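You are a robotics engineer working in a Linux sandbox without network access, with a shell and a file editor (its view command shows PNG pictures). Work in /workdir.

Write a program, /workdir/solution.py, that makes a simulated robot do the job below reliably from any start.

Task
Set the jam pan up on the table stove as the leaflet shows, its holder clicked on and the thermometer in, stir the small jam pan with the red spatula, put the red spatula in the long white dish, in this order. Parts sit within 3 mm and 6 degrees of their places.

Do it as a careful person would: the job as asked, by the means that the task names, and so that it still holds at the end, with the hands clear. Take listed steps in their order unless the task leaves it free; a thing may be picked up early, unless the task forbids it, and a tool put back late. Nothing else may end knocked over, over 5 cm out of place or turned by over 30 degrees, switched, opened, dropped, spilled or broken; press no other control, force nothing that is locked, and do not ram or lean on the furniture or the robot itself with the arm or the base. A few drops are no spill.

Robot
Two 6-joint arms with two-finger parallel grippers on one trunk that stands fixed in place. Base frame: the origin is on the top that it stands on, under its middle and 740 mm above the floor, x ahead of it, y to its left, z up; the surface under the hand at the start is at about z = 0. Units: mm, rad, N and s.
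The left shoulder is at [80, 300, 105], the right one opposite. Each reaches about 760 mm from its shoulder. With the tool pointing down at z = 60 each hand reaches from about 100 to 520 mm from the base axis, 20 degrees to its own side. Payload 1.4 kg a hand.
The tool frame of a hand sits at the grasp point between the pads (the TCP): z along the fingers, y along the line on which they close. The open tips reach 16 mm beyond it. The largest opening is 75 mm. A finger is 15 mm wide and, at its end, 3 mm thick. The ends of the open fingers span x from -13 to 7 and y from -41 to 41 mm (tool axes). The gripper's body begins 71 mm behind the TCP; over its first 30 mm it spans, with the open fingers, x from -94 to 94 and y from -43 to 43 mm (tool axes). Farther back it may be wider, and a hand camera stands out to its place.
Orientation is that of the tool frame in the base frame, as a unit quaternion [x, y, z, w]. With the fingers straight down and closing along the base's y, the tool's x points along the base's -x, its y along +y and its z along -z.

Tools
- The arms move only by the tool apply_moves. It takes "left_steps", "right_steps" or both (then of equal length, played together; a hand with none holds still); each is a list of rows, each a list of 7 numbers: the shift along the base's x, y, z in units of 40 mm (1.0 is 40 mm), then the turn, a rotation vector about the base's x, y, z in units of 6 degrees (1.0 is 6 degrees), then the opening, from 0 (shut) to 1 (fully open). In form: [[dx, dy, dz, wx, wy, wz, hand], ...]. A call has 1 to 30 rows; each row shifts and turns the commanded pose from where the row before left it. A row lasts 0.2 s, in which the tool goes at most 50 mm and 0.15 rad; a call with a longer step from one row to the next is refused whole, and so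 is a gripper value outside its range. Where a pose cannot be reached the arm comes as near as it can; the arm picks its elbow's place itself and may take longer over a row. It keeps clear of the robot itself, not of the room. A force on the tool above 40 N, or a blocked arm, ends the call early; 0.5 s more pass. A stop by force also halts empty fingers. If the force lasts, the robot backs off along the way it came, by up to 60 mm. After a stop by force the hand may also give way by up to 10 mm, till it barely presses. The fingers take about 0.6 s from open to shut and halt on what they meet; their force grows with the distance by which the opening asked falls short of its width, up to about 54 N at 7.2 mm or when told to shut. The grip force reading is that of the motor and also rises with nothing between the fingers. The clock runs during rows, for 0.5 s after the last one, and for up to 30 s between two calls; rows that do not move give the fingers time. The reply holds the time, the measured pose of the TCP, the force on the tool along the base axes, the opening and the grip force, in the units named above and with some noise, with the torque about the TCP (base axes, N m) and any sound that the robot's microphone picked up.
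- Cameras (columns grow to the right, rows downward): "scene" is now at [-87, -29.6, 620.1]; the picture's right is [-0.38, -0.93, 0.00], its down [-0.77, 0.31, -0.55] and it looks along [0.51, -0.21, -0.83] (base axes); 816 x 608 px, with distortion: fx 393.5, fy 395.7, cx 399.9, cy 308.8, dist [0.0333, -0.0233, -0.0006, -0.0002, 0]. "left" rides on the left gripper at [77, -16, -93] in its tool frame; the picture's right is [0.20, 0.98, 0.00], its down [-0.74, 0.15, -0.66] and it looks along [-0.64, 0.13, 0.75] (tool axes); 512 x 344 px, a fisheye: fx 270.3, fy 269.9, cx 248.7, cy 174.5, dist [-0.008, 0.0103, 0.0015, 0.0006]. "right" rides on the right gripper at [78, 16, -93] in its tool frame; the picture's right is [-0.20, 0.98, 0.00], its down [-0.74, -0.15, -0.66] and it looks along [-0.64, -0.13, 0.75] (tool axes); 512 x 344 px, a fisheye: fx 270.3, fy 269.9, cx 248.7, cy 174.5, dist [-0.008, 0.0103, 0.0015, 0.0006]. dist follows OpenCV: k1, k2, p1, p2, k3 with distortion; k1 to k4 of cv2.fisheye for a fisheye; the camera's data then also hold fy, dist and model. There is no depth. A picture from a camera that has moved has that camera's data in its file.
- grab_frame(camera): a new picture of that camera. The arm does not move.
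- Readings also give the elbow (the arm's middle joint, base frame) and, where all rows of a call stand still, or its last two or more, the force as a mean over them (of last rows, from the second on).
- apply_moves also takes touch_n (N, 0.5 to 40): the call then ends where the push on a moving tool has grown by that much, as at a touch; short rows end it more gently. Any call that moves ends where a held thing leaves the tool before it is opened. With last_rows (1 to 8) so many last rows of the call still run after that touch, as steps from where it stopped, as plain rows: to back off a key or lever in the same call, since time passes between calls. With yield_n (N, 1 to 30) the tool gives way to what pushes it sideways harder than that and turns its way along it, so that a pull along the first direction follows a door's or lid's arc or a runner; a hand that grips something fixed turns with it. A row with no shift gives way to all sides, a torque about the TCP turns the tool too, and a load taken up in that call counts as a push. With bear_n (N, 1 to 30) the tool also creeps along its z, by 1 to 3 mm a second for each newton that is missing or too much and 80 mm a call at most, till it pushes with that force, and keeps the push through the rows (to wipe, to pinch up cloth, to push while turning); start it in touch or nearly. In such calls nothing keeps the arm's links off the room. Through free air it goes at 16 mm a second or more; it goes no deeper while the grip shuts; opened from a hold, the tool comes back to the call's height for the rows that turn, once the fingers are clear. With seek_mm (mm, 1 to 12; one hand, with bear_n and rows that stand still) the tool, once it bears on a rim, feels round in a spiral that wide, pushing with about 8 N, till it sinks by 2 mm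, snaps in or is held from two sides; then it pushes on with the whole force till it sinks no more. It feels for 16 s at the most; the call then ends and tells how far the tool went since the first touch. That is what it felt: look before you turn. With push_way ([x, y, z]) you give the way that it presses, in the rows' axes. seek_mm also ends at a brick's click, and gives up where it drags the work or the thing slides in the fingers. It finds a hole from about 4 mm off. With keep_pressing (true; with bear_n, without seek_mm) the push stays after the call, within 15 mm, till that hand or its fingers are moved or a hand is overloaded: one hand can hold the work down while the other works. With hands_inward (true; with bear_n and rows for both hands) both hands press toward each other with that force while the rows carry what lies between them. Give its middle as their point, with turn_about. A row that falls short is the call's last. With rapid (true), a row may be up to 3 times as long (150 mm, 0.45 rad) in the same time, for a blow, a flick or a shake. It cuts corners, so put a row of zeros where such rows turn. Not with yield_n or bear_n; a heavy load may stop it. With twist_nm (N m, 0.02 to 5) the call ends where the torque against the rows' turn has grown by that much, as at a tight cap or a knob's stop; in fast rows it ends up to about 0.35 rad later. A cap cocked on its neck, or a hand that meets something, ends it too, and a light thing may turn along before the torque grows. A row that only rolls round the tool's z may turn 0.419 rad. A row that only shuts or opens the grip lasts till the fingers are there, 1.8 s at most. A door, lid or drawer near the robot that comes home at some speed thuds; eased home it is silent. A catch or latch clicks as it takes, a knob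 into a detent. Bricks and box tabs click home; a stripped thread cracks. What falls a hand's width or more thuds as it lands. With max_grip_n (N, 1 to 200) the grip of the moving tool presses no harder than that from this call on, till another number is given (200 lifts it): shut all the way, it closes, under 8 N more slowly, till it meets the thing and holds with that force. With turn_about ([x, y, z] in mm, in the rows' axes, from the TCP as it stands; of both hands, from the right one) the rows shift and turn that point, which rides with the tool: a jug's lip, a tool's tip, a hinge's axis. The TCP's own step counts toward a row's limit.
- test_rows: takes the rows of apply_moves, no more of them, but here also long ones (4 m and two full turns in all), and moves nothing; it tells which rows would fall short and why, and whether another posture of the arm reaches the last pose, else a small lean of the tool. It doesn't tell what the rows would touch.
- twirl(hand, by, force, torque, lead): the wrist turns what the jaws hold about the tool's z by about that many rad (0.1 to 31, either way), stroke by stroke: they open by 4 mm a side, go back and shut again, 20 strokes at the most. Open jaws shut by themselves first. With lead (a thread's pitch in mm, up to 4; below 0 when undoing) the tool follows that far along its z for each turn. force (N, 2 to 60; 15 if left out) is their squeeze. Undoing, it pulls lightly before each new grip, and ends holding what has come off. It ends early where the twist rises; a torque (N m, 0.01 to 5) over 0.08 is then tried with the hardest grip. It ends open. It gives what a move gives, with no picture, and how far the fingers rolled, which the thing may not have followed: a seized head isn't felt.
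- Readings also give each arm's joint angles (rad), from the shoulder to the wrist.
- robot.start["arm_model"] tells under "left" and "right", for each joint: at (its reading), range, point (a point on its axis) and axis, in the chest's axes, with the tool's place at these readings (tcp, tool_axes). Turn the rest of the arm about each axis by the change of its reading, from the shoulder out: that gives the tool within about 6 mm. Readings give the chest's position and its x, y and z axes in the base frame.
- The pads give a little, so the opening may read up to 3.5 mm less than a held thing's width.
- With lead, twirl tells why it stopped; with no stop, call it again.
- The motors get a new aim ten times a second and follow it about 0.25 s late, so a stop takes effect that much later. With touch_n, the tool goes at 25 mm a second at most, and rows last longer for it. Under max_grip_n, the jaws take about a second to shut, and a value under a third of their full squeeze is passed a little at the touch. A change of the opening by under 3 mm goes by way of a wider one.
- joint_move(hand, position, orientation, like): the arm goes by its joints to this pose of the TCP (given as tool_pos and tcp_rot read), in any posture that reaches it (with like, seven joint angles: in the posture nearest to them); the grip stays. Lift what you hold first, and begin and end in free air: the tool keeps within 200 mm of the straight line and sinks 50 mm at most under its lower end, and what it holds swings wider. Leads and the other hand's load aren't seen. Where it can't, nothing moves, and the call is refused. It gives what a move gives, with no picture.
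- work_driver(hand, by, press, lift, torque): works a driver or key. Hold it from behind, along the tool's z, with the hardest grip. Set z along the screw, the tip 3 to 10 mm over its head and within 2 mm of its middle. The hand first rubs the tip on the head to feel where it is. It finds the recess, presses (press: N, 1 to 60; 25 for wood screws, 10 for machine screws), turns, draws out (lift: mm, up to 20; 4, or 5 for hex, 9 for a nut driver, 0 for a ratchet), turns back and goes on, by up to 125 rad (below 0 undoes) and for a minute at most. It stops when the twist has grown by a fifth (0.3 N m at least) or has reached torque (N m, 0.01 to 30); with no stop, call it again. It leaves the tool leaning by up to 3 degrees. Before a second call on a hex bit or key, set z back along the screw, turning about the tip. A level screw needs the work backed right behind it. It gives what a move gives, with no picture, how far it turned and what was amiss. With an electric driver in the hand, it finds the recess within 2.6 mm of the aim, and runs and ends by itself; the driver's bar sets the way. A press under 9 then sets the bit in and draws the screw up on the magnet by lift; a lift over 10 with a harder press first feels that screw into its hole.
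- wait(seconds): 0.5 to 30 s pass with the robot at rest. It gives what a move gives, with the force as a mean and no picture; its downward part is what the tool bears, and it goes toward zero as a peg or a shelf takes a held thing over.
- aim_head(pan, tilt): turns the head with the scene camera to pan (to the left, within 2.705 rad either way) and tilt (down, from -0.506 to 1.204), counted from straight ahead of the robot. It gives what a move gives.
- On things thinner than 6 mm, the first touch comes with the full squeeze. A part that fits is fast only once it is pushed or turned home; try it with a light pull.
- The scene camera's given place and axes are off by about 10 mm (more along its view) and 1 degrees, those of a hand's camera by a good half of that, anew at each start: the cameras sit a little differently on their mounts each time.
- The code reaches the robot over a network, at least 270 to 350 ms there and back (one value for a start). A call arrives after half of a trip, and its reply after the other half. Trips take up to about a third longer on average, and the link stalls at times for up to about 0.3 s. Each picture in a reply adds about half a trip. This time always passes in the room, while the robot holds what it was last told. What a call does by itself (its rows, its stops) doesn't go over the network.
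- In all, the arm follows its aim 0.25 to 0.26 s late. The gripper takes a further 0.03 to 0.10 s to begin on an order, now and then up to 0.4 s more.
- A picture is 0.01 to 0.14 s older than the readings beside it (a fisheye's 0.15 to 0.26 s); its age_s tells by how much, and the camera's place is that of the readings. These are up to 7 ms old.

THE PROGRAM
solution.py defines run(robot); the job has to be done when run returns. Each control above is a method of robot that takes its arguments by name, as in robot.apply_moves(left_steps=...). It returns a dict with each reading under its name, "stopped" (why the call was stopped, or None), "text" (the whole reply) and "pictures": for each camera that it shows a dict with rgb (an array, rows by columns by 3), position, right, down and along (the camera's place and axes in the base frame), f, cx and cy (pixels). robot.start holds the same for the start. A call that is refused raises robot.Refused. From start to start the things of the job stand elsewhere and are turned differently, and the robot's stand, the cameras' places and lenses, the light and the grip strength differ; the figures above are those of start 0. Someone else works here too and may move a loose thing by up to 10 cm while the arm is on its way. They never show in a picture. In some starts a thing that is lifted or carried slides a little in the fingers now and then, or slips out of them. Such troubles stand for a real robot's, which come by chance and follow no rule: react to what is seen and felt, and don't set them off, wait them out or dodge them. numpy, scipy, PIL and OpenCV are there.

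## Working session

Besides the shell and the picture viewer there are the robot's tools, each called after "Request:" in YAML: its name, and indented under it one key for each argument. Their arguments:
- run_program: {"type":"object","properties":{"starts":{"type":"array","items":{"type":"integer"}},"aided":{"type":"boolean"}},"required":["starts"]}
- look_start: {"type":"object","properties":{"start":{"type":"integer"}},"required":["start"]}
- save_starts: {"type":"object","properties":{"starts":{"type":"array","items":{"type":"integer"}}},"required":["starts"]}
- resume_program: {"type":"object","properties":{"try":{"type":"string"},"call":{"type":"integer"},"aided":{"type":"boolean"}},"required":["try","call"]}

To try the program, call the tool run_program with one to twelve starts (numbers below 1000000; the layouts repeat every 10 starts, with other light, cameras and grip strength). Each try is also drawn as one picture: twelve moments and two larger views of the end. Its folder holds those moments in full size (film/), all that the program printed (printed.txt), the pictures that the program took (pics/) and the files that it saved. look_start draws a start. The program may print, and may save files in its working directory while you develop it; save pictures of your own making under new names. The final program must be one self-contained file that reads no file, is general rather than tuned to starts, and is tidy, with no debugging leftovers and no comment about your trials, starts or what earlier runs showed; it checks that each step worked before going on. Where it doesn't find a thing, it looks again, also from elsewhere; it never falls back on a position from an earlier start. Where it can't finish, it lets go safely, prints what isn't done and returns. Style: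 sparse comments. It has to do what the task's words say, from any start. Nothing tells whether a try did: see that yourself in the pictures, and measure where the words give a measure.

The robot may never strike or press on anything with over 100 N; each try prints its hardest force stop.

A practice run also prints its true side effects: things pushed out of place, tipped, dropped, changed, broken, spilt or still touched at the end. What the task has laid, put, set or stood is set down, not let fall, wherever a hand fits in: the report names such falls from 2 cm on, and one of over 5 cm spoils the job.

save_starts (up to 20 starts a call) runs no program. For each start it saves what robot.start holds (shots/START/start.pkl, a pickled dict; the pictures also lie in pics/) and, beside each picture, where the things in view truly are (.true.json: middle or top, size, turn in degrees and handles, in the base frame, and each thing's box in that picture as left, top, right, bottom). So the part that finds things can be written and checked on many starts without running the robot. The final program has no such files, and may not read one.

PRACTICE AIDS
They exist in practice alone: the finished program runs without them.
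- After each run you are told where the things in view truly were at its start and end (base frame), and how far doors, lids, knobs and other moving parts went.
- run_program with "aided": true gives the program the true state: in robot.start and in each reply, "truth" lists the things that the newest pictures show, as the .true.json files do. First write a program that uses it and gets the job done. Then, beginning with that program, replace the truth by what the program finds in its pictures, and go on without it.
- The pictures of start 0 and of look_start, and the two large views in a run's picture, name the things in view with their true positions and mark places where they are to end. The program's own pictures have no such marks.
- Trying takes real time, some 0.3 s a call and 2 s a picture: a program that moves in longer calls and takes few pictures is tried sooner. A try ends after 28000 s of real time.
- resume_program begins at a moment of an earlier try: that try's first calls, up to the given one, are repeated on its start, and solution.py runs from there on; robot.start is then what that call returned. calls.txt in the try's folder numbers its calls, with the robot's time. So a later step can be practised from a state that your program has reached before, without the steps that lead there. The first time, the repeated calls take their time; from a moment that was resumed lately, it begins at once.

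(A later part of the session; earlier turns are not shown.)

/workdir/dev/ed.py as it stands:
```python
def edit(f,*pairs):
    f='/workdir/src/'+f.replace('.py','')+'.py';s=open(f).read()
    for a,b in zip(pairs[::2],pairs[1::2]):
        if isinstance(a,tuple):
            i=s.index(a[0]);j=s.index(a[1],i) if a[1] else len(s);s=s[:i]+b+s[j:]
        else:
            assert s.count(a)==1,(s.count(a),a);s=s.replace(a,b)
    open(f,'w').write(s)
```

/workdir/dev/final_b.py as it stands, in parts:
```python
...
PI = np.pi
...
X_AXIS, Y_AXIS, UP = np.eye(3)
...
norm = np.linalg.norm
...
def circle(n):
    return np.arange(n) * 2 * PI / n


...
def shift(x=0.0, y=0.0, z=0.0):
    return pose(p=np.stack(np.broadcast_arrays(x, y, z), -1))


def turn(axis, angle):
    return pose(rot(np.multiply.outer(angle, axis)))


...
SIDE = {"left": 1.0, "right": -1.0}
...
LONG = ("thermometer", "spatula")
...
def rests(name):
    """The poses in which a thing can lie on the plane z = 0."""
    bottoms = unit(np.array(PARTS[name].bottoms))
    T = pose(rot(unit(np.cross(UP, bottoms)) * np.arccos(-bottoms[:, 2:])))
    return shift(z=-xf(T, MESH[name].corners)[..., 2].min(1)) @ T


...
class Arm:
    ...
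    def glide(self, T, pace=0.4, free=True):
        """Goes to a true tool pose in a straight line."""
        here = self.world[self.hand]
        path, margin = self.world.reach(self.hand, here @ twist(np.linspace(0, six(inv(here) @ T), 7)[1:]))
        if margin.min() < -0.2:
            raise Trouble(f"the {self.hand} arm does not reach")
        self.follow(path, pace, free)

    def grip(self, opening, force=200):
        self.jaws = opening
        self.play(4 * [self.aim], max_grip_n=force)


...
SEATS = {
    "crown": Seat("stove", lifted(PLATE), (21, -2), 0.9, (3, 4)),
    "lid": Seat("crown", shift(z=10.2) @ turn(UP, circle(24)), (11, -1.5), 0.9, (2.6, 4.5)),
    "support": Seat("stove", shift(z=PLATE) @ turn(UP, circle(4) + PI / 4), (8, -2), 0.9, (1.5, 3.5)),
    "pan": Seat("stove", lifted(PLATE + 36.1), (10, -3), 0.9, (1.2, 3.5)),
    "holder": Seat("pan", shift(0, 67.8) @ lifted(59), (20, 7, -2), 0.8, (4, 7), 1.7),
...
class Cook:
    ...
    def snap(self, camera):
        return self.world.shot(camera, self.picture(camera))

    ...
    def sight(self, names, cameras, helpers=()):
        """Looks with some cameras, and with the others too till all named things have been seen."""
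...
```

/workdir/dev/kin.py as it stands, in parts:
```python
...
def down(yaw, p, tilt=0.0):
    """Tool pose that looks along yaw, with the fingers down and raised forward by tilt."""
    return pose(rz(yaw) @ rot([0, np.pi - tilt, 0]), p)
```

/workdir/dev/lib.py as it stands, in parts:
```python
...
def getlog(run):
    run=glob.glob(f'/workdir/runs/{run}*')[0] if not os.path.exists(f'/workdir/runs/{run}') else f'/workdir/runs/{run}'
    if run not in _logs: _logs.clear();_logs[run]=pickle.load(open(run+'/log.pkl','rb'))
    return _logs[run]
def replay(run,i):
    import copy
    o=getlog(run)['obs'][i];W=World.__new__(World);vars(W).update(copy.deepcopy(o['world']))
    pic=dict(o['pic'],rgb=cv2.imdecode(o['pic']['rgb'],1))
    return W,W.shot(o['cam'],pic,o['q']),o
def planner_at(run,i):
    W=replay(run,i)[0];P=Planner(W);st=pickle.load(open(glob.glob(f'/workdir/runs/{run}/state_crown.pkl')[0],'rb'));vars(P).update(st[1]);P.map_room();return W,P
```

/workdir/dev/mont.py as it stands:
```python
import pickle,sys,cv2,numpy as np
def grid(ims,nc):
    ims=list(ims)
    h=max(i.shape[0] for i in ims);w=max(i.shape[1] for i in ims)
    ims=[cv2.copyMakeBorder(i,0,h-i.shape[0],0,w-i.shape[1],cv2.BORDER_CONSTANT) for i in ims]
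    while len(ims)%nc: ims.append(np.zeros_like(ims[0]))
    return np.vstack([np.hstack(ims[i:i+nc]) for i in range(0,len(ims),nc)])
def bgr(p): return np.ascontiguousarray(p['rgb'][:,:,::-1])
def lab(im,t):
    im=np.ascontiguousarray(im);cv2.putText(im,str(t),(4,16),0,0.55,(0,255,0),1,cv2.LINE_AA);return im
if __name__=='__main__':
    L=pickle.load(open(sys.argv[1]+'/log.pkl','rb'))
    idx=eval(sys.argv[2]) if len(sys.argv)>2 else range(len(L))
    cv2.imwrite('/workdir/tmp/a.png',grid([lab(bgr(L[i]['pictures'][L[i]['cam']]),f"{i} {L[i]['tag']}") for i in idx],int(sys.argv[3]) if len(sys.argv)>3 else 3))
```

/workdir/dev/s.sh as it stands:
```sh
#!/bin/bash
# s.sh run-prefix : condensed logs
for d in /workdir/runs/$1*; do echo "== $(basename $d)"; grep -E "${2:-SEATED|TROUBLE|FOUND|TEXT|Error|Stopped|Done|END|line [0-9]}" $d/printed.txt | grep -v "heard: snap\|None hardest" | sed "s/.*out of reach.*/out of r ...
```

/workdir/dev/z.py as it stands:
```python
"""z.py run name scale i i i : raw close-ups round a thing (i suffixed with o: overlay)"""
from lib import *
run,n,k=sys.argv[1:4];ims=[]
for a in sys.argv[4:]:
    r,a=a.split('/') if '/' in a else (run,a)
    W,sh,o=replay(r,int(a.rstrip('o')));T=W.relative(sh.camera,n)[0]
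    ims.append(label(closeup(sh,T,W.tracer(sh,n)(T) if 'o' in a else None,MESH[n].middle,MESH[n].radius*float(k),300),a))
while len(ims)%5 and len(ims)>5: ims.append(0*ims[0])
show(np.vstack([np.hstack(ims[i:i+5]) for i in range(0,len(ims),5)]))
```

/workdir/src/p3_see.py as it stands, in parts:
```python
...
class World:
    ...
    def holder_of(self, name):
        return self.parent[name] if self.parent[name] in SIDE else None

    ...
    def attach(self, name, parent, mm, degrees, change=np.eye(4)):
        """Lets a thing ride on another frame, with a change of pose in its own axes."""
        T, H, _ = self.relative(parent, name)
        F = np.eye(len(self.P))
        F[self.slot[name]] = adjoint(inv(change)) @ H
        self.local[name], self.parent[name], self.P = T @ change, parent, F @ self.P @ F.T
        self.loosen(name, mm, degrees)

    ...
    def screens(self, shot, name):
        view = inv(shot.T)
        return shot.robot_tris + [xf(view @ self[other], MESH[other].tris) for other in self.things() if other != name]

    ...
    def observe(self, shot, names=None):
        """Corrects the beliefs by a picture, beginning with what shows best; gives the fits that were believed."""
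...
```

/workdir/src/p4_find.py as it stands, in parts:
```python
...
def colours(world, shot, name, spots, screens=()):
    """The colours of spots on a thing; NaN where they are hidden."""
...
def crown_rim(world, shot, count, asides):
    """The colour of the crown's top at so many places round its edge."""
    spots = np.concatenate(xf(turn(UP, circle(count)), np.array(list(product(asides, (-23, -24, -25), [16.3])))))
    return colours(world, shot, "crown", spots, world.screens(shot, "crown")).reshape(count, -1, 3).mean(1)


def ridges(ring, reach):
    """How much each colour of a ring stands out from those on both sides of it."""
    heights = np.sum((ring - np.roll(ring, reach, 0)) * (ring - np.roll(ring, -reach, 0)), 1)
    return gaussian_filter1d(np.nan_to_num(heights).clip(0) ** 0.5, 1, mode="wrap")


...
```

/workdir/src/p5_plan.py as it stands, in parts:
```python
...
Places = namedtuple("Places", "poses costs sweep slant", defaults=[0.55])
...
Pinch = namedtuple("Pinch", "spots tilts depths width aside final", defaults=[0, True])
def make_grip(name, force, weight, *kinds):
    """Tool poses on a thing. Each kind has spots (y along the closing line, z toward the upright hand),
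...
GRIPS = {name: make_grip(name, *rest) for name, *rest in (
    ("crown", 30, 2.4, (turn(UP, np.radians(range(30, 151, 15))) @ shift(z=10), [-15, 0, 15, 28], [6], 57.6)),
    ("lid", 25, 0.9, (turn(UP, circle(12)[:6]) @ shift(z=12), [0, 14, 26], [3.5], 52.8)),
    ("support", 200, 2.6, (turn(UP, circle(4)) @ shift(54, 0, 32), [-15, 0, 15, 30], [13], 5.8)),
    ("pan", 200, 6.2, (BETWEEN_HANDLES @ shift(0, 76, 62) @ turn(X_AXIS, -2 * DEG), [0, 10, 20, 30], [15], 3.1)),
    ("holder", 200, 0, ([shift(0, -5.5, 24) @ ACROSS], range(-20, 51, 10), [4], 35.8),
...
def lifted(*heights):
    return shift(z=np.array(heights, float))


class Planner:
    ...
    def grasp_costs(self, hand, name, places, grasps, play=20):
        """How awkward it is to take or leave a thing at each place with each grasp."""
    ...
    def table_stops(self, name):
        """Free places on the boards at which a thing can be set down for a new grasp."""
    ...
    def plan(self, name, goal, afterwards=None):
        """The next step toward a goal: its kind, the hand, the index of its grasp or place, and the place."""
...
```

Request:
run_program:
  starts: [200,201,203,204,205,206,208]
  aided: true

```text
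start 200: the program ran to its end; ended at 1014 s after 492 calls; force stops 0; side effects: none; picture: runs/040_start200/film.png
truly, at the start (base frame, mm): table stove middle [329.0, -255.0, 36.0], turned 99.0 degrees; brass burner crown middle [354.0, -507.0, 18.0], turned -18.0 degrees; small burner lid middle [449.0, -503.0, 20.0], turned -178.0 degrees; pan support middle [218.0, 33.0, 32.0], turned -51.0 degrees; small jam pan middle [471.0, 72.0, 48.0], turned -91.0 degrees; sugar thermometer middle [368.0, -687.0, 28.0], turned -88.0 degrees; thermometer holder middle [246.0, -511.0, 40.0], turned -88.0 degrees; red spatula middle [358.0, -602.0, 28.0], turned -88.0 degrees; stove dish top [595.0, -630.0, 4.0], turned -90.0 degrees; blue t-shirt middle [354.0, 310.0, 32.0], its own corners (two of the hem, then the upper outer ends) [[350.0, 389.0, 1.0], [358.0, 317.0, 1.0], [256.0, 261.0, 1.0], [431.0, 365.0, 1.0]], the middle of its top edge [332.0, 226.0, 5.0], 20% lying open; tool board middle [367.0, -587.0, 20.0], turned -88.0 degrees; green jar cloth middle [628.0, 315.0, 15.0], its own corners [[594.0, 358.0, 3.0], [609.0, 224.0, 35.0], [683.0, 219.0, 10.0], [699.0, 363.0, 1.0]], 39% lying open; pan board middle [379.0, 49.0, 5.0], turned -91.0 degrees; checked tea towel middle [330.0, -828.0, 26.0], its own corners [[342.0, -760.0, 1.0], [235.0, -794.0, 1.0], [270.0, -888.0, 1.0], [355.0, -780.0, 38.0]], 21% lying open
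truly, at the end (base frame, mm): table stove middle [329.0, -255.0, 36.0], turned 99.0 degrees; pan support middle [324.0, -254.0, 78.0], turned -81.0 degrees; small jam pan middle [319.0, -254.0, 130.0], turned 99.0 degrees; sugar thermometer middle [262.0, -264.0, 199.0], turned -81.0 degrees; thermometer holder middle [255.0, -264.0, 167.0], turned 99.0 degrees; red spatula middle [596.0, -628.0, 9.0], turned 0.0 degrees; stove dish top [595.0, -630.0, 4.0], turned -90.0 degrees; pan board middle [379.0, 49.0, 5.0], turned -91.0 degrees; tool board middle [367.0, -587.0, 20.0], turned -88.0 degrees; blue t-shirt middle [354.0, 310.0, 32.0], its own corners (two of the hem, then the upper outer ends) [[350.0, 389.0, 1.0], [358.0, 317.0, 1.0], [256.0, 261.0, 1.0], [431.0, 365.0, 1.0]], the middle of its top edge [332.0, 226.0, 5.0], 20% lying open; table stove leaflet middle [671.0, -255.0, 133.0], turned -90.0 degrees

start 201: the program ran to its end; ended at 708 s after 353 calls; force stops 0; side effects: none; picture: runs/040_start201/film.png
truly, at the start (base frame, mm): table stove middle [273.0, 44.0, 36.0], turned 166.0 degrees; brass burner crown middle [347.0, -210.0, 18.0], turned -17.0 degrees; small burner lid middle [442.0, -206.0, 20.0], turned -177.0 degrees; pan support middle [257.0, 362.0, 32.0], turned 128.0 degrees; small jam pan middle [481.0, 385.0, 48.0], turned -90.0 degrees; sugar thermometer middle [362.0, -390.0, 28.0], turned -87.0 degrees; thermometer holder middle [239.0, -215.0, 40.0], turned -87.0 degrees; red spatula middle [351.0, -305.0, 28.0], turned -87.0 degrees; stove dish top [595.0, -330.0, 4.0], turned -90.0 degrees; tool board middle [360.0, -290.0, 20.0], turned -87.0 degrees; pan board middle [390.0,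 360.0, 5.0], turned -90.0 degrees; long white dish middle [595.0, -330.0, 8.0], turned -90.0 degrees; checked tea towel middle [330.0, -528.0, 26.0], its own corners [[342.0, -460.0, 1.0], [235.0, -494.0, 1.0], [270.0, -588.0, 1.0], [355.0, -480.0, 38.0]], 21% lying open; blue t-shirt middle [354.0, 610.0, 32.0], its own corners (two of the hem, then the upper outer ends) [[350.0, 689.0, 1.0], [358.0, 617.0, 1.0], [256.0, 561.0, 1.0], [431.0, 665.0, 1.0]], the middle of its top edge [332.0, 526.0, 5.0], 20% lying open; table stove leaflet middle [670.0, 45.0, 133.0], turned -90.0 degrees; green jar cloth middle [628.0, 615.0, 15.0], its own corners [[594.0, 658.0, 3.0], [609.0, 524.0, 35.0], [683.0, 519.0, 10.0], [699.0, 663.0, 1.0]], 39% lying open
truly, at the end (base frame, mm): table stove middle [273.0, 44.0, 36.0], turned 166.0 degrees; brass burner crown middle [271.0, 38.0, 64.0], turned -13.0 degrees; pan support middle [272.0, 37.0, 78.0], turned 76.0 degrees; small jam pan middle [271.0, 34.0, 130.0], turned 167.0 degrees; sugar thermometer middle [258.0, -22.0, 199.0], turned -14.0 degrees; thermometer holder middle [256.0, -29.0, 167.0], turned 167.0 degrees; red spatula middle [597.0, -329.0, 9.0], turned 1.0 degrees; stove dish top [595.0, -330.0, 4.0], turned -90.0 degrees; pan board middle [390.0, 360.0, 5.0], turned -90.0 degrees; tool board middle [360.0, -290.0, 20.0], turned -87.0 degrees; blue t-shirt middle [354.0, 610.0, 32.0], its own corners (two of the hem, then the upper outer ends) [[350.0, 689.0, 1.0], [358.0, 617.0, 1.0], [256.0, 561.0, 1.0], [431.0, 665.0, 1.0]], the middle of its top edge [332.0, 526.0, 5.0], 20% lying open; checked tea towel middle [330.0, -528.0, 26.0], its own corners [[342.0, -460.0, 1.0], [235.0, -494.0, 1.0], [270.0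, -588.0, 1.0], [355.0, -480.0, 38.0]], 21% lying open; green jar cloth middle [628.0, 615.0, 15.0], its own corners [[594.0, 658.0, 3.0], [609.0, 524.0, 35.0], [683.0, 519.0, 10.0], [699.0, 663.0, 1.0]], 39% lying open; long white dish middle [595.0, -330.0, 8.0], turned -90.0 degrees

start 203: the program ran to its end; ended at 858 s after 425 calls; force stops 0; side effects: none; picture: runs/040_start203/film.png
truly, at the start (base frame, mm): table stove middle [254.0, 44.0, 36.0], turned 174.0 degrees; brass burner crown middle [355.0, -200.0, 18.0], turned -20.0 degrees; small burner lid middle [450.0, -201.0, 20.0], turned 180.0 degrees; pan support middle [300.0, 322.0, 32.0], turned -91.0 degrees; small jam pan middle [476.0, 386.0, 48.0], turned -91.0 degrees; sugar thermometer middle [362.0, -380.0, 28.0], turned -90.0 degrees; thermometer holder middle [247.0, -200.0, 40.0], turned -90.0 degrees; red spatula middle [354.0, -295.0, 28.0], turned -90.0 degrees; stove dish top [595.0, -330.0, 4.0], turned -90.0 degrees; tool board middle [364.0, -280.0, 20.0], turned -90.0 degrees; pan board middle [385.0, 363.0, 5.0], turned -91.0 degrees; long white dish middle [595.0, -330.0, 8.0], turned -90.0 degrees; checked tea towel middle [330.0, -528.0, 26.0], its own corners [[342.0, -460.0, 1.0], [235.0, -494.0, 1.0], [270.0, -588.0, 1.0], [355.0, -480.0, 38.0]], 21% lying open; blue t-shirt middle [354.0, 610.0, 32.0], its own corners (two of the hem, then the upper outer ends) [[350.0, 689.0, 1.0], [358.0, 617.0, 1.0], [256.0, 561.0, 1.0], [431.0, 665.0, 1.0]], the middle of its top edge [332.0, 526.0, 5.0], 20% lying open; table stove leaflet middle [670.0, 45.0, 133.0], turned -90.0 degrees; green jar cloth middle [628.0, 615.0, 15.0], its own corners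 [[594.0, 658.0, 3.0], [609.0, 524.0, 35.0], [683.0, 519.0, 10.0], [699.0, 663.0, 1.0]], 39% lying open
truly, at the end (base frame, mm): table stove middle [254.0, 44.0, 36.0], turned 174.0 degrees; pan support middle [252.0, 38.0, 78.0], turned -96.0 degrees; small jam pan middle [253.0, 35.0, 130.0], turned 174.0 degrees; sugar thermometer middle [248.0, -23.0, 199.0], turned 173.0 degrees; thermometer holder middle [246.0, -30.0, 167.0], turned 174.0 degrees; red spatula middle [598.0, -329.0, 9.0], turned -1.0 degrees; stove dish top [595.0, -330.0, 4.0], turned -90.0 degrees; pan board middle [385.0, 363.0, 5.0], turned -91.0 degrees; tool board middle [364.0, -280.0, 20.0], turned -90.0 degrees; checked tea towel middle [330.0, -528.0, 26.0], its own corners [[342.0, -460.0, 1.0], [235.0, -494.0, 1.0], [270.0, -588.0, 1.0], [355.0, -480.0, 38.0]], 21% lying open; blue t-shirt middle [354.0, 610.0, 32.0], its own corners (two of the hem, then the upper outer ends) [[350.0, 689.0, 1.0], [358.0, 617.0, 1.0], [256.0, 561.0, 1.0], [431.0, 665.0, 1.0]], the middle of its top edge [332.0, 526.0, 5.0], 20% lying open; long white dish middle [595.0, -330.0, 8.0], turned -90.0 degrees

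start 204: the program ran to its end; ended at 983 s after 504 calls; force stops 0; side effects: none; picture: runs/040_start204/film.png
truly, at the start (base frame, mm): table stove middle [383.0, -242.0, 36.0], turned -75.0 degrees; brass burner crown middle [363.0, -504.0, 18.0], turned -19.0 degrees; small burner lid middle [458.0, -503.0, 20.0], turned -179.0 degrees; pan support middle [253.0, 75.0, 32.0], turned 9.0 degrees; small jam pan middle [481.0, 85.0, 48.0], turned -90.0 degrees; sugar thermometer middle [372.0, -684.0, 28.0], turned -89.0 degrees; thermometer holder middle [255.0, -505.0, 40.0], turned -89.0 degrees; red spatula middle [364.0, -599.0, 28.0], turned -89.0 degrees; stove dish top [595.0, -630.0, 4.0], turned -90.0 degrees; blue t-shirt middle [353.0, 310.0, 32.0], its own corners (two of the hem, then the upper outer ends) [[350.0, 389.0, 1.0], [358.0, 317.0, 1.0], [256.0, 261.0, 1.0], [431.0, 365.0, 1.0]], the middle of its top edge [332.0, 226.0, 5.0], 20% lying open; tool board middle [374.0, -584.0, 20.0], turned -89.0 degrees; green jar cloth middle [628.0, 315.0, 15.0], its own corners [[594.0, 358.0, 3.0], [609.0, 224.0, 35.0], [683.0, 219.0, 10.0], [699.0, 363.0, 1.0]], 39% lying open; pan board middle [390.0, 60.0, 5.0], turned -90.0 degrees; checked tea towel middle [330.0, -828.0, 26.0], its own corners [[342.0, -760.0, 1.0], [235.0, -794.0, 1.0], [270.0, -888.0, 1.0], [355.0, -780.0, 38.0]], 21% lying open
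truly, at the end (base frame, mm): table stove middle [383.0, -242.0, 36.0], turned -75.0 degrees; pan support middle [390.0, -241.0, 78.0], turned -75.0 degrees; small jam pan middle [393.0, -239.0, 130.0], turned -75.0 degrees; sugar thermometer middle [449.0, -226.0, 199.0], turned 104.0 degrees; thermometer holder middle [456.0, -223.0, 167.0], turned -76.0 degrees; red spatula middle [598.0, -628.0, 9.0], turned 0.0 degrees; stove dish top [595.0, -630.0, 4.0], turned -90.0 degrees; pan board middle [390.0, 60.0, 5.0], turned -90.0 degrees; blue t-shirt middle [354.0, 310.0, 32.0], its own corners (two of the hem, then the upper outer ends) [[350.0, 389.0, 1.0], [358.0, 317.0, 1.0], [256.0, 261.0, 1.0], [431.0, 365.0, 1.0]], the middle of its top edge [332.0, 226.0, 5.0], 20% lying open; tool board middle [374.0, -584.0, 20.0], turned -89.0 degrees

start 205: the program ran to its end; ended at 943 s after 477 calls; force stops 0; side effects: none; picture: runs/040_start205/film.png
truly, at the start (base frame, mm): table stove middle [274.0, 56.0, 36.0], turned 92.0 degrees; brass burner crown middle [346.0, -202.0, 18.0], turned -18.0 degrees; small burner lid middle [441.0, -198.0, 20.0], turned -178.0 degrees; pan support middle [301.0, 314.0, 32.0], turned -92.0 degrees; small jam pan middle [478.0, 377.0, 48.0], turned -92.0 degrees; sugar thermometer middle [360.0, -381.0, 28.0], turned -88.0 degrees; thermometer holder middle [238.0, -206.0, 40.0], turned -88.0 degrees; red spatula middle [349.0, -297.0, 28.0], turned -88.0 degrees; stove dish top [595.0, -330.0, 4.0], turned -90.0 degrees; tool board middle [359.0, -281.0, 20.0], turned -88.0 degrees; pan board middle [386.0, 354.0, 5.0], turned -92.0 degrees; long white dish middle [595.0, -330.0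, 8.0], turned -90.0 degrees; checked tea towel middle [330.0, -528.0, 26.0], its own corners [[342.0, -460.0, 1.0], [235.0, -494.0, 1.0], [270.0, -588.0, 1.0], [355.0, -480.0, 38.0]], 21% lying open; blue t-shirt middle [354.0, 610.0, 32.0], its own corners (two of the hem, then the upper outer ends) [[350.0, 689.0, 1.0], [358.0, 617.0, 1.0], [256.0, 561.0, 1.0], [431.0, 665.0, 1.0]], the middle of its top edge [332.0, 526.0, 5.0], 20% lying open; table stove leaflet middle [670.0, 45.0, 133.0], turned -90.0 degrees; green jar cloth middle [628.0, 615.0, 15.0], its own corners [[594.0, 658.0, 3.0], [609.0, 524.0, 35.0], [683.0, 519.0, 10.0], [699.0, 663.0, 1.0]], 39% lying open
truly, at the end (base frame, mm): table stove middle [274.0, 56.0, 36.0], turned 92.0 degrees; pan support middle [267.0, 56.0, 78.0], turned -178.0 degrees; small jam pan middle [265.0, 56.0, 130.0], turned 93.0 degrees; sugar thermometer middle [205.0, 52.0, 199.0], turned -87.0 degrees; thermometer holder middle [200.0, 52.0, 167.0], turned 93.0 degrees; red spatula middle [599.0, -327.0, 9.0], turned 1.0 degrees; stove dish top [595.0, -330.0, 4.0], turned -90.0 degrees; pan board middle [386.0, 354.0, 5.0], turned -92.0 degrees; table stove leaflet middle [670.0, 45.0, 133.0], turned -90.0 degrees; blue t-shirt middle [354.0, 610.0, 32.0], its own corners (two of the hem, then the upper outer ends) [[350.0, 689.0, 1.0], [358.0, 617.0, 1.0], [256.0, 561.0, 1.0], [431.0, 665.0, 1.0]], the middle of its top edge [332.0, 526.0, 5.0], 20% lying open

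start 206: the program ran to its end; ended at 710 s after 322 calls; force stops 0; side effects: none; picture: runs/040_start206/film.png
truly, at the start (base frame, mm): table stove middle [385.0, -279.0, 36.0], turned -81.0 degrees; brass burner crown middle [357.0, -496.0, 18.0], turned -22.0 degrees; small burner lid middle [452.0, -499.0, 20.0], turned 178.0 degrees; pan support middle [249.0, 91.0, 32.0], turned 14.0 degrees; small jam pan middle [481.0, 85.0, 48.0], turned -90.0 degrees; sugar thermometer middle [358.0, -676.0, 28.0], turned -92.0 degrees; thermometer holder middle [249.0, -493.0, 40.0], turned -92.0 degrees; red spatula middle [354.0, -591.0, 28.0], turned -92.0 degrees; stove dish top [595.0, -630.0, 4.0], turned -90.0 degrees; blue t-shirt middle [353.0, 310.0, 32.0], its own corners (two of the hem, then the upper outer ends) [[350.0, 389.0, 1.0], [358.0, 317.0, 1.0], [256.0, 261.0, 1.0], [431.0, 365.0, 1.0]], the middle of its top edge [332.0, 226.0, 5.0], 20% lying open; tool board middle [364.0, -576.0, 20.0], turned -92.0 degrees; green jar cloth middle [628.0, 315.0, 15.0], its own corners [[594.0, 358.0, 3.0], [609.0, 224.0, 35.0], [683.0, 219.0, 10.0], [699.0, 363.0, 1.0]], 39% lying open; pan board middle [390.0, 60.0, 5.0], turned -90.0 degrees; checked tea towel middle [330.0, -828.0, 26.0], its own corners [[342.0, -760.0, 1.0], [235.0, -794.0, 1.0], [270.0, -888.0, 1.0], [355.0, -780.0, 38.0]], 21% lying open
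truly, at the end (base frame, mm): table stove middle [385.0, -279.0, 36.0], turned -81.0 degrees; brass burner crown middle [391.0, -278.0, 64.0], turned -82.0 degrees; pan support middle [390.0, -279.0, 78.0], turned -171.0 degrees; small jam pan middle [394.0, -279.0, 130.0], turned -82.0 degrees; sugar thermometer middle [358.0, -676.0, 28.0], turned -92.0 degrees; thermometer holder middle [478.0, -530.0, 28.0], turned 84.0 degrees; red spatula middle [354.0, -591.0, 28.0], turned -92.0 degrees; stove dish top [595.0, -630.0, 4.0], turned -90.0 degrees; tool board middle [364.0, -576.0, 20.0], turned -92.0 degrees; long white dish middle [595.0, -630.0, 8.0], turned -90.0 degrees; table stove leaflet middle [670.0, -255.0, 133.0], turned -90.0 degrees; pan board middle [390.0, 60.0, 5.0], turned -90.0 degrees; blue t-shirt middle [354.0, 310.0, 32.0], its own corners (two of the hem, then the upper outer ends) [[350.0, 389.0, 1.0], [358.0, 317.0, 1.0], [256.0, 261.0, 1.0], [431.0, 365.0, 1.0]], the middle of its top edge [332.0, 226.0, 5.0], 20% lying open; checked tea towel middle [330.0, -828.0, 26.0], its own corners [[342.0, -760.0, 1.0], [235.0, -794.0, 1.0], [270.0, -888.0, 1.0], [355.0, -780.0, 38.0]], 21% lying open; green jar cloth middle [628.0, 315.0, 15.0], its own corners [[594.0, 358.0, 3.0], [609.0, 224.0, 35.0], [683.0, 219.0, 10.0], [699.0, 363.0, 1.0]], 39% lying open

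start 208: the program ran to its end; ended at 665 s after 267 calls; force stops 0; side effects: none; picture: runs/040_start208/film.png
truly, at the start (base frame, mm): table stove middle [305.0, -264.0, 36.0], turned 15.0 degrees; brass burner crown middle [365.0, -495.0, 18.0], turned -20.0 degrees; small burner lid middle [460.0, -495.0, 20.0], turned 180.0 degrees; pan support middle [244.0, 44.0, 32.0], turned -110.0 degrees; small jam pan middle [454.0, 80.0, 48.0], turned -91.0 degrees; sugar thermometer middle [373.0, -675.0, 28.0], turned -90.0 degrees; thermometer holder middle [257.0, -495.0, 40.0], turned -90.0 degrees; red spatula middle [365.0, -590.0, 28.0], turned -90.0 degrees; stove dish top [595.0, -630.0, 4.0], turned -90.0 degrees; blue t-shirt middle [354.0, 310.0, 32.0], its own corners (two of the hem, then the upper outer ends) [[350.0, 389.0, 1.0], [358.0, 317.0, 1.0], [256.0, 261.0, 1.0], [431.0, 365.0, 1.0]], the middle of its top edge [332.0, 226.0, 5.0], 20% lying open; tool board middle [375.0, -575.0, 20.0], turned -90.0 degrees; green jar cloth middle [628.0, 315.0, 15.0], its own corners [[594.0, 358.0, 3.0], [609.0, 224.0, 35.0], [683.0, 219.0, 10.0], [699.0, 363.0, 1.0]], 39% lying open; pan board middle [363.0, 57.0, 5.0], turned -91.0 degrees; checked tea towel middle [330.0, -828.0, 26.0], its own corners [[342.0, -760.0, 1.0], [235.0, -794.0, 1.0], [270.0, -888.0, 1.0], [355.0, -780.0, 38.0]], 21% lying open
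truly, at the end (base frame, mm): table stove middle [305.0, -264.0, 36.0], turned 15.0 degrees; pan support middle [303.0, -258.0, 78.0], turned -76.0 degrees; small jam pan middle [303.0, -254.0, 130.0], turned 14.0 degrees; sugar thermometer middle [373.0, -675.0, 28.0], turned -90.0 degrees; thermometer holder middle [292.0, -287.0, 111.0], turned 140.0 degrees; red spatula middle [365.0, -590.0, 29.0], turned -90.0 degrees; stove dish top [595.0, -630.0, 4.0], turned -90.0 degrees; blue t-shirt middle [354.0, 310.0, 32.0], its own corners (two of the hem, then the upper outer ends) [[350.0, 389.0, 1.0], [358.0, 317.0, 1.0], [256.0, 261.0, 1.0], [431.0, 365.0, 1.0]], the middle of its top edge [332.0, 226.0, 5.0], 20% lying open; pan board middle [363.0, 57.0, 5.0], turned -91.0 degrees; green jar cloth middle [628.0, 315.0, 15.0], its own corners [[594.0, 358.0, 3.0], [609.0, 224.0, 35.0], [683.0, 219.0, 10.0], [699.0, 363.0, 1.0]], 39% lying open; table stove leaflet middle [667.0, -240.0, 133.0], turned -92.0 degrees
```

```bash
cd /workdir/dev; cp final_b.py ../solution.py; ./s.sh 040 "TROUBLE|FOUND\?|TEXT|Error|Stopped|Done|line [0-9]" | grep -v INJECTED | cut -c1-110 | sed 's/Done.*/Done/'; grep -h "SEATED crown" ../runs/040*/printed.txt | sed 's/  */ /g'
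```

```text
== 040_start200
84 FOUND? [437 -413 6] tilt 1 TRUE [447, -414, 8] -167.0 0 [0, 16] cpu 10
134 FOUND? [264 -100 61] tilt 21 TRUE [273, -101, 61] -112.0 21 [-2, 125] cpu 6
300 TEXT None heard: thud
313 FOUND? [495 -231 4] tilt 88 TRUE [506, -230, 5] -25.0 89 [-2, 13] cpu 28
Done
== 040_start201
21 TROUBLE the crown is not where it was
36 FOUND? [300 -228 18] tilt 1 TRUE [291, -227, 18] -25.0 0 [10, 26] cpu 16
64 FOUND? [305 -149 17] tilt 19 TRUE [296, -149, 17] -130.0 161 [-4, 38] cpu 8
131 TEXT None heard: thud
139 FOUND? [287 100 87] tilt 11 TRUE [278, 101, 87] 90.0 11 [46, 128] cpu 5
212 FOUND? [310 -195 26] tilt 1 TRUE [301, -195, 26] -114.0 0 [10, 42] cpu 5
Done
== 040_start203
65 FOUND? [328 -52 64] tilt 1 TRUE [321, -55, 64] -145.0 0 [56, 72] cpu 11
86 TEXT stopped in row 1 SLIP
86 TROUBLE the right arm stopped in row 1 SLIP
104 FOUND? [260 40 74] tilt 1 TRUE [253, 37, 74] -153.0 0 [66, 82] cpu 8
115 TEXT stopped in row 6 SLIP
115 TROUBLE the right arm stopped in row 6 SLIP
118 TROUBLE the right hand has lost its load
136 FOUND? [261 42 74] tilt 1 TRUE [254, 40, 74] -164.0 0 [66, 82] cpu 8
179 FOUND? [292 137 82] tilt 15 TRUE [286, 134, 82] -95.0 15 [38, 126] cpu 8
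316 TEXT None heard: thud
329 FOUND? [413 -63 12] tilt 93 TRUE [405, -68, 11] -21.0 93 [0, 21] cpu 27
Done
== 040_start204
61 FOUND? [461 -416 -2] tilt 1 TRUE [464, -409, 8] -165.0 180 [0, 16] cpu 2
73 TROUBLE the lid is not where it was
78 FOUND? [460 -416 1] tilt 1 TRUE [464, -409, 8] -165.0 180 [0, 16] cpu 2
89 TROUBLE the lid is not where it was
94 FOUND? [459 -414 2] tilt 1 TRUE [464, -409, 8] -165.0 180 [0, 16] cpu 2
105 TROUBLE the lid is not where it was
110 FOUND? [459 -414 2] tilt 1 TRUE [464, -409, 8] -165.0 180 [0, 16] cpu 2
155 FOUND? [353 -89 63] tilt 21 TRUE [356, -83, 61] -47.0 21 [-1, 124] cpu 13
240 TEXT None heard: thud
258 FOUND? [407 -551 24] tilt 90 TRUE [412, -546, 24] -169.0 90 [10, 38] cpu 21
Done
== 040_start205
21 TROUBLE the crown is not where it was
36 FOUND? [308 -197 19] tilt 1 TRUE [301, -198, 18] -15.0 0 [10, 26] cpu 16
109 FOUND? [314 10 63] tilt 1 TRUE [307, 10, 64] -151.0 0 [56, 72] cpu 21
177 FOUND? [290 218 61] tilt 21 TRUE [282, 218, 61] -98.0 21 [5, 117] cpu 7
264 FOUND? [303 -205 26] tilt 2 TRUE [295, -205, 26] -52.0 0 [10, 42] cpu 6
Done
== 040_start206
68 FOUND? [395 -356 63] tilt 1 TRUE [404, -352, 64] -172.0 0 [56, 72] cpu 8
115 FOUND? [367 -125 63] tilt 22 TRUE [373, -121, 62] -53.0 22 [-2, 126] cpu 16
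129 TEXT stopped in row 11 SLIP
129 TROUBLE the right arm stopped in row 11 SLIP
142 FOUND? [380 -132 65] tilt 24 TRUE [385, -127, 65] -74.0 24 [6, 123] cpu 19
158 TROUBLE the right hand has lost its load
159 TEXT stopped in row 2 SLIP
177 FOUND? [385 -128 63] tilt 23 TRUE [391, -124, 64] -74.0 23 [6, 122] cpu 34
274 TEXT None heard: thud
287 FOUND? [467 -533 30] tilt 91 TRUE [478, -530, 28] 84.0 90 [10, 46] cpu 14
287 TROUBLE the holder cannot be brought to its place with any grasp
292 FOUND? [469 -536 31] tilt 92 TRUE [478, -530, 28] 84.0 90 [10, 46] cpu 4
292 TROUBLE the holder cannot be brought to its place with any grasp
297 FOUND? [469 -538 29] tilt 92 TRUE [478, -530, 28] 84.0 90 [10, 46] cpu 3
297 TROUBLE the holder cannot be brought to its place with any grasp
302 FOUND? [468 -536 28] tilt 91 TRUE [478, -530, 28] 84.0 90 [10, 46] cpu 3
302 TROUBLE the holder cannot be brought to its place with any grasp
312 FOUND? [467 -535 28] tilt 91 TRUE [478, -530, 28] 84.0 90 [10, 46] cpu 14
312 TROUBLE the holder cannot be brought to its place with any grasp
317 FOUND? [471 -533 29] tilt 91 TRUE [478, -530, 28] 84.0 90 [10, 46] cpu 4
317 TROUBLE the holder cannot be brought to its place with any grasp
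322 FOUND? [468 -535 28] tilt 91 TRUE [478, -530, 28] 84.0 90 [10, 46] cpu 4
Stopped because the holder cannot be brought to its place with any grasp.
== 040_start208
42 FOUND? [332 -314 68] tilt 7 TRUE [342, -317, 67] 0.0 7 [55, 80] cpu 2
105 FOUND? [288 -205 81] tilt 4 TRUE [296, -206, 82] -158.0 4 [53, 111] cpu 4
267 FOUND? [249 -575 26] tilt 87 TRUE [292, -287, 111] 140.0 166 [92, 130] cpu 151
267 TROUBLE the holder is nowhere to be seen
49 111 SEATED crown True [0.4 0.5 0. ] [-0. 0. 0.] TRUE [ 0.9 -0.1] yaw 0 tilt 0 z [56.0, 72.0]
89 212 SEATED crown True [ 0.3 -0.8 0.1] [-0. 0. 1.2] TRUE [-0.2 -0.9] yaw -179 tilt 180 z [56.0, 72.0]
36 86 SEATED crown True [0.6 0.5 0.1] [0. 0. 0.2] TRUE [0.4 0.1] yaw 0 tilt 0 z [56.0, 72.0]
42 94 SEATED crown True [ 0.1 -0.7 0.1] [-0. -0. 0.2] TRUE [ 0.3 -0.9] yaw 0 tilt 0 z [56.0, 72.0]
61 144 SEATED crown True [0.5 0.6 0.1] [ 0. 0. -0.3] TRUE [ 0.2 -0. ] yaw 0 tilt 0 z [56.0, 72.0]
37 87 SEATED crown True [-0.5 -0.6 0.1] [-0. -0. -1.2] TRUE [-1. 0.2] yaw -1 tilt 0 z [56.0, 72.0]
65 147 SEATED crown True [-0.7 0. 0. ] [-0. -0. 0.1] TRUE [-0.4 0.3] yaw 0 tilt 0 z [56.0, 72.0]
```

```bash
cd /workdir/dev; cat > t6.py <<'E'
from lib import *
run='040_start206';L=getlog(run)['obs'];W,P=planner_at(run,len(L)-4);n='holder';g=GRIPS[n]
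print(W[n].round(2)[:3],W.fallen)
for v in (0,3):
  P.variety=v
  for h in SIDE:
    c=P.grasp_costs(h,n,Places(W[n][None],0,lifted(0,4,8,30)),g.grasps,9)[0];k=np.flatnonzero(np.isfinite(c))
    s=P.table_stops(n);a=P.grasp_costs(h,n,s,g.grasps)
    print(v,h,[(int(i),float(g.widths[i]),g.grasps[i][:3,2].round(1).tolist(),{tuple(s.poses[j][2,:3].round().astype(int).tolist()) for j in np.flatnonzero(np.isfinite(a[:,i]))}) for i in k])
E
python t6.py; grep -n "see#.*lid\|PLAN lid" ../runs/040_start204/printed.txt | sed -n '7,40p' | awk '{printf "%s %s %s %s| ",$3,$4,$5,$6}'; echo;  grep -n "see#.*crown\|PLAN crown" ../runs/040_start201/printed.txt | sed -n '9,40p' | awk '{printf "%s %s %s %s| ",$3,$4,$5,$6}'
```

```text
[[  -0.01    0.12   -0.99  483.03]
 [   0.02    0.99    0.11 -536.22]
 [   1.     -0.02   -0.02   28.21]] {'holder'}
0 left []
0 right [(70, 27.8, [-1.0, -0.2, 0.0], set()), (91, 27.8, [-1.0, -0.2, 0.0], set()), (92, 27.8, [-1.0, -0.2, 0.0], set())]
3 left []
3 right [(70, 27.8, [-1.0, -0.2, 0.0], set()), (91, 27.8, [-1.0, -0.2, 0.0], set()), (92, 27.8, [-1.0, -0.2, 0.0], set()), (113, 27.8, [-1.0, -0.2, 0.0], set())]
see#24 scene lid 1.13/0.84| see#24 left lid --| see#24 right lid 1.23/1.00| PLAN lid ('take', 'right',| see#25 right lid 1.08/1.00| see#26 right lid 1.06/1.00| see#27 right lid 0.98/1.00| see#30 scene lid 1.15/1.00| see#30 left lid --| see#30 right lid 1.19/1.00| PLAN lid ('take', 'right',| see#31 right lid 1.12/1.00| see#32 right lid 1.01/1.00| see#33 right lid 0.92/1.00| see#36 scene lid 1.17/0.83| see#36 left lid 1.09/0.50| see#36 right lid 1.18/1.00| PLAN lid ('take', 'right',| see#37 right lid 1.03/1.00| see#38 right lid 0.92/1.00| see#39 right lid 0.89/1.00| see#42 scene lid 1.12/0.96| see#42 left lid 1.12/1.00| see#42 right lid 1.16/1.00|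 PLAN lid ('take', 'right',| see#43 right lid 0.99/1.00| see#44 right lid 0.93/1.00| see#45 right lid 0.86/1.00| see#46 right lid 1.02/0.74| PLAN lid ('finish', 'right',| see#47 right lid 0.95/0.74| see#48 right crown 0.90/0.60| see#49 right crown 0.88/0.52| see#50 right lid 0.77/1.00| 
see#20 left crown 0.65/1.00| see#20 right crown 0.91/0.97| PLAN crown ('take', 'right',| see#21 right crown 0.95/1.00| see#22 right crown 1.05/1.00| see#23 right crown 1.07/1.00| see#24 right crown 1.08/0.91| PLAN crown ('finish', 'right',| see#30 scene crown --| see#30 left crown --| see#30 right crown 1.43/0.58| see#30 scene crown 1.28/1.00| see#30 left crown 1.33/1.00| see#30 right crown 1.00/1.00| PLAN crown ('take', 'left',| see#31 left crown 1.14/0.93| see#32 left crown 1.19/0.76| see#33 left crown 1.14/0.52| see#34 left crown 0.79/0.96| PLAN crown ('finish', 'left',| see#35 left crown 1.01/0.97| see#36 left stove 1.50/0.55| see#37 left stove 1.41/0.52| see#38 left crown 1.43/0.93| see#43 right lid 1.20/0.78| see#44 right crown 1.11/0.60| see#45 right crown 1.21/0.58| see#46 right crown 0.86/0.55| see#47 right lid 0.94/1.00| 
```

```bash
cd /workdir/dev; python z.py 040_start204 lid 1.4 24 25 27 46 50; cp ../tmp/a.png ../tmp/b.png; python z.py 040_start201 crown 1.4 24 30 31 34 38; python -c "
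import cv2,numpy as np
cv2.imwrite('../tmp/a.png',cv2.resize(np.vstack([cv2.imread('../tmp/b.png'),cv2.imread('../tmp/a.png')]),None,fx=.8,fy=.8))"
```

```text
(no output)
```

View /workdir/tmp/a.png

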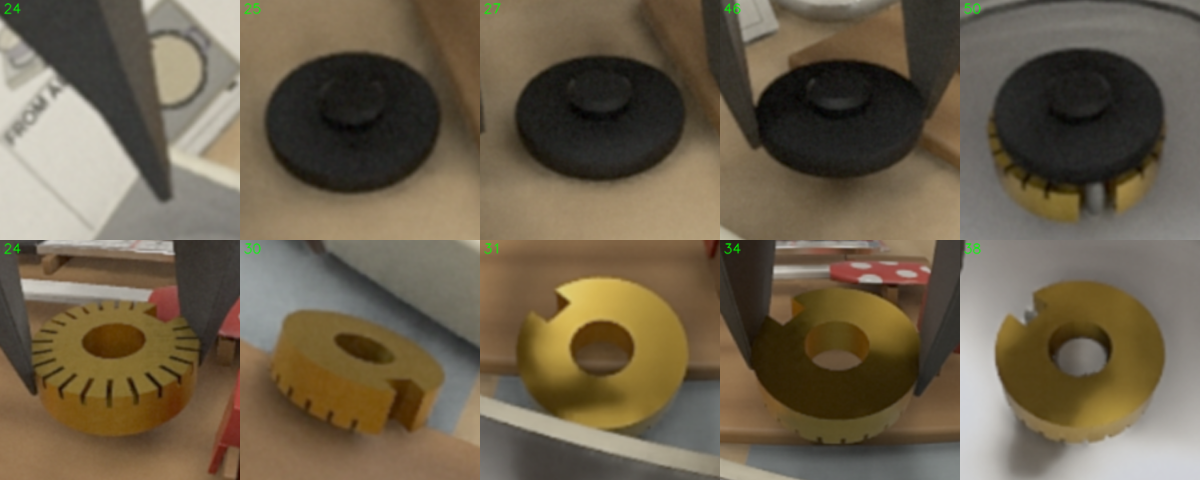

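```bash
cd /workdir/dev; cat > t7.py <<'E'
from lib import *
def face(world, shot, name):
    radii = (23, 24, 25) if name == "crown" else range(2, 15)
    if name=='crown':
        ring=crown_rim(world, shot, 360, [0]);r=ridges(ring,4);ok=np.isfinite(ring[:,0])
        return np.abs(np.mean(r*np.exp(24j*circle(360))))/ok.mean(), r[ok].mean()
    grid=np.array(list(product(range(-18,19),range(-18,19),[14.3])),float)
    L=colours(world,shot,name,grid)[:,0].reshape(37,37)
    L=np.nan_to_num(L,nan=np.nanmean(L))
    D=(cv2.GaussianBlur(L,(0,0),1)-cv2.GaussianBlur(L,(0,0),2)).ravel();r=norm(grid[:,:2],axis=1)
    return D[r<12].std(),np.nanmean(L)
out={'crown':[],'lid':[]}
for f in sorted(glob.glob('/workdir/runs/0[34]*/log.pkl')):
    run=f.split('/')[3]
    if run[:3] not in sys.argv[1:]: continue
    L=getlog(run)['obs'];last=None
    for i,o in enumerate(L[:-1]):
        w=o['world'];n=[n for n in out if w['parent'].get(n)==o['cam']]
        if n and last!=n:
            W,sh,_=replay(run,i);W.observe(sh,n);out[n[0]].append((*face(W,sh,n[0]),run[:3]+run[9:]+'/%d'%i))
        last=n
for n,v in out.items():
    v.sort();print(n,len(v),*['%.2f(%.1f)%s'%x for x in (v[:5] if n=='crown' else v[-6:])],'median %.2f'%v[len(v)//2][0])
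E
(python t7.py 030 031 037 > o1 &  python t7.py 039 040 > o2; wait); cat o1 o2
```

```text
crown 32 0.57(1.5)031169/22 0.66(1.5)037186/25 0.74(1.5)030156/12 0.74(1.8)037184/20 0.84(1.8)030158/13 median 1.45
lid 35 0.11(4.5)031164/20 0.13(4.4)030155/21 0.13(3.8)030155/28 0.14(2.1)031167/21 0.15(5.2)030154/24 0.16(3.3)030152/29 median 0.07
crown 21 0.01(0.1)040201/34 0.76(2.0)040206/12 0.82(1.5)03921098/12 0.83(2.1)03919987/13 0.90(1.8)03927324/12 median 1.61
lid 26 0.10(3.7)040206/33 0.10(4.2)040206/20 0.10(3.9)0397321/21 0.12(6.6)040201/42 0.14(3.2)03919987/22 0.53(2.6)040204/46 median 0.07
```

```bash
cd /workdir/dev; cat > e.py <<'E'
from ed import edit
edit('p2_parts',
'(0, -1, 4), (4, 3, 0), (-4, 3, 0), X_AXIS, -X_AXIS])}','(0, -1, 4), X_AXIS, -X_AXIS, (4, 3, 0), (-4, 3, 0)])}',
'LONG = ("thermometer", "spatula")\n','''LONG, DISCS = ("thermometer", "spatula"), ("crown", "lid")
# These parts have much the same outline when they are turned upside down.
REVERSAL = {name: shift(z=top) @ turn(Y_AXIS, PI) for name, top in (("crown", 16.2), ("lid", 20.4), ("holder", 28.4))}
''')
edit('p4_find',
'REVERSAL = shift(z=28.4) @ turn(Y_AXIS, PI)\n','',
'(T @ REVERSAL, T)','(T @ REVERSAL["holder"], T)',
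'world.screens(shot, "crown")).reshape','world.screens(shot, None)).reshape',
'def head_roll(','''def shows_underside(world, shot, name):
    """Whether the face that is taken for a disc's top lacks the crown's slots or bears the lid's peg."""
    if name == "crown":
        return ridges(crown_rim(world, shot, 360, [0]), 4).mean() < 0.45
    spots = np.array(list(product(range(-18, 19), range(-18, 19), [14.3])))
    light = colours(world, shot, name, spots)[:, 0].reshape(37, 37)
    light = np.nan_to_num(light, nan=np.nanmean(light))
    detail = cv2.GaussianBlur(light, (0, 0), 1) - cv2.GaussianBlur(light, (0, 0), 2)
    return detail.ravel()[norm(spots[:, :2], axis=1) < 12].std() > 0.3


def head_roll(''')
edit('p5_plan',
'ACROSS, FLAT = turn','''def either_face(name, spots, *rest):
    return Pinch(spots, *rest), Pinch(REVERSAL[name] @ spots, *rest, final=False)


ACROSS, FLAT = turn''',
('GRIPS = {name: make_grip','    ("support", 200'),
'''BESIDE_NOTCH = turn(UP, np.radians(range(30, 151, 15)))
GRIPS = {name: make_grip(name, *rest) for name, *rest in (
    ("crown", 30, 2.4, *either_face("crown", BESIDE_NOTCH @ shift(z=10), [-15, 0, 15, 28], [6], 57.6)),
    ("lid", 25, 0.9, *either_face("lid", turn(UP, circle(12)[:6]) @ shift(z=12), [0, 14, 26], [3.5], 52.8)),
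''',
'rests(name)[:4]','rests(name)[:6]',
'''                    if name in LONG:
                        passing''','''                    if name in LONG or name in DISCS and holder and not grip.final[held]:
                        passing''')
edit('p7_job',
'1, 2, REVERSAL)','1, 2, REVERSAL[name])',
'''        world.fallen.discard(name)
        if giver:''','''        maybe_reversed, arm.bearing = name in DISCS and (giver or name in world.fallen), grip.weight
        world.fallen.discard(name)
        if giver:''',
'''            arm.bearing = grip.weight
            arm.glide(lifts''','''            arm.glide(lifts''',
'''        self.sight([name], [hand])

    def feel_down''','''        self.sight([name], [hand])
        if maybe_reversed and shows_underside(world, self.snap(hand), name):
            world.attach(name, hand, 1, 1, REVERSAL[name])

    def feel_down''')
E
python e.py; sed -n '/^BETWEEN_H/,/"support", 200/p' ../src/p5_plan.py | cut -c1-60; cat x_lost.py; cat > t6.py <<'E'
from lib import *
for run,i,n in (('040_start201',34,'crown'),('040_start204',46,'lid'),('040_start201',24,'crown'),('040_start206',12,'crown'),('040_start206',-4,'holder')):
    W,P=planner_at(run,i);sh=replay(run,i)[1];h=W.holder_of(n);s=SEATS[n]
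    if h:
        W.observe(sh,[n]);u=shows_underside(W,sh,n);print(u,n=='crown' and np.isfinite(crown_rim(W,sh,360,[0])).mean())
        if u: W.attach(n,h,1,1,REVERSAL[n])
    t=time.time();r=P.plan(n,Places(W[s.base]@s.poses,0,lifted(0,s.heights[0]+10)));print(n,r[:3],'%.1fs'%(time.time()-t))
E
python t6.py
```

```text
BETWEEN_HANDLES = turn(UP, np.radians([-38, 38, *range(135, 
BESIDE_NOTCH = turn(UP, np.radians(range(30, 151, 15)))
GRIPS = {name: make_grip(name, *rest) for name, *rest in (
    ("crown", 30, 2.4, *either_face("crown", BESIDE_NOTCH @ 
    ("lid", 25, 0.9, *either_face("lid", turn(UP, circle(12)
    ("support", 200, 2.6, (turn(UP, circle(4)) @ shift(54, 0
@hook(Cook,'survey')
def _(old,C):
    old(C);W=C.world;W.read(SPY.r.start)
    for h in SIDE: C.arms[h].jaws=W.opening[h];C.arms[h].reset_aim()
    C.recover(Lost(LOSTNAME))
LOSTNAME='thermometer'
DROPS=[]
DROPS=dict(DROPS)
@hook(Cook,'take')
def _(old,C,name,hand,k):
    W=C.world;free=not W.holder_of(name);old(C,name,hand,k)
    if free and W.holder_of(name) and DROPS.get(name,0)>0:
        XR=np.random.default_rng(int(abs(W.q[hand]).sum()*1e5))
        DROPS[name]-=1;A=C.arms[hand];far=XR.random()<.6 and name!='pan'
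        d=unit((W.middle('stove')-W.middle(name))[:2])*XR.uniform(0,70)+XR.normal(0,12,2)
        with suppress(Trouble): A.glide(shift(*d*far,XR.uniform(-5,10)+25*far)@W[hand],.5)
        A.grip(W.opening[hand]+6);raise Trouble('INJECTED '+name)
@hook(Cook,'search')
def _(old,C,name):
    t0=time.process_time()
    try: old(C,name)
    finally:
        t=SPY.truth.get(TRUE.get(name,[0])[0]);W=C.world
        if t and name in W.local: say('FOUND?',W.middle(name).round(),'tilt %.0f'%(np.arccos(W[name][2,2]*.9999)/DEG),'TRUE',t['centre'],t['yaw'],t['tilt'],t['foot_top_z'],'cpu %.0f'%(time.process_time()-t0))
True 0.8055555555555556
crown ('pass', 'left', np.int64(30)) 2.7s
True FalseTraceback (most recent call last):
  File "/workdir/dev/t6.py", line 7, in <module>
    t=time.time();r=P.plan(n,Places(W[s.base]@s.poses,0,lifted(0,s.heights[0]+10)));print(n,r[:3],'%.1fs'%(time.time()-t))
                    ~~~~~~^^^^^^^^^^^^^^^^^^^^^^^^^^^^^^^^^^^^^^^^^^^^^^^^^^^^^^^^^
  File "/workdir/src/p5_plan.py", line 335, in plan
    raise Lost(name, "cannot be brought to its place with any grasp")
lib.Lost: the lid cannot be brought to its place with any grasp
```

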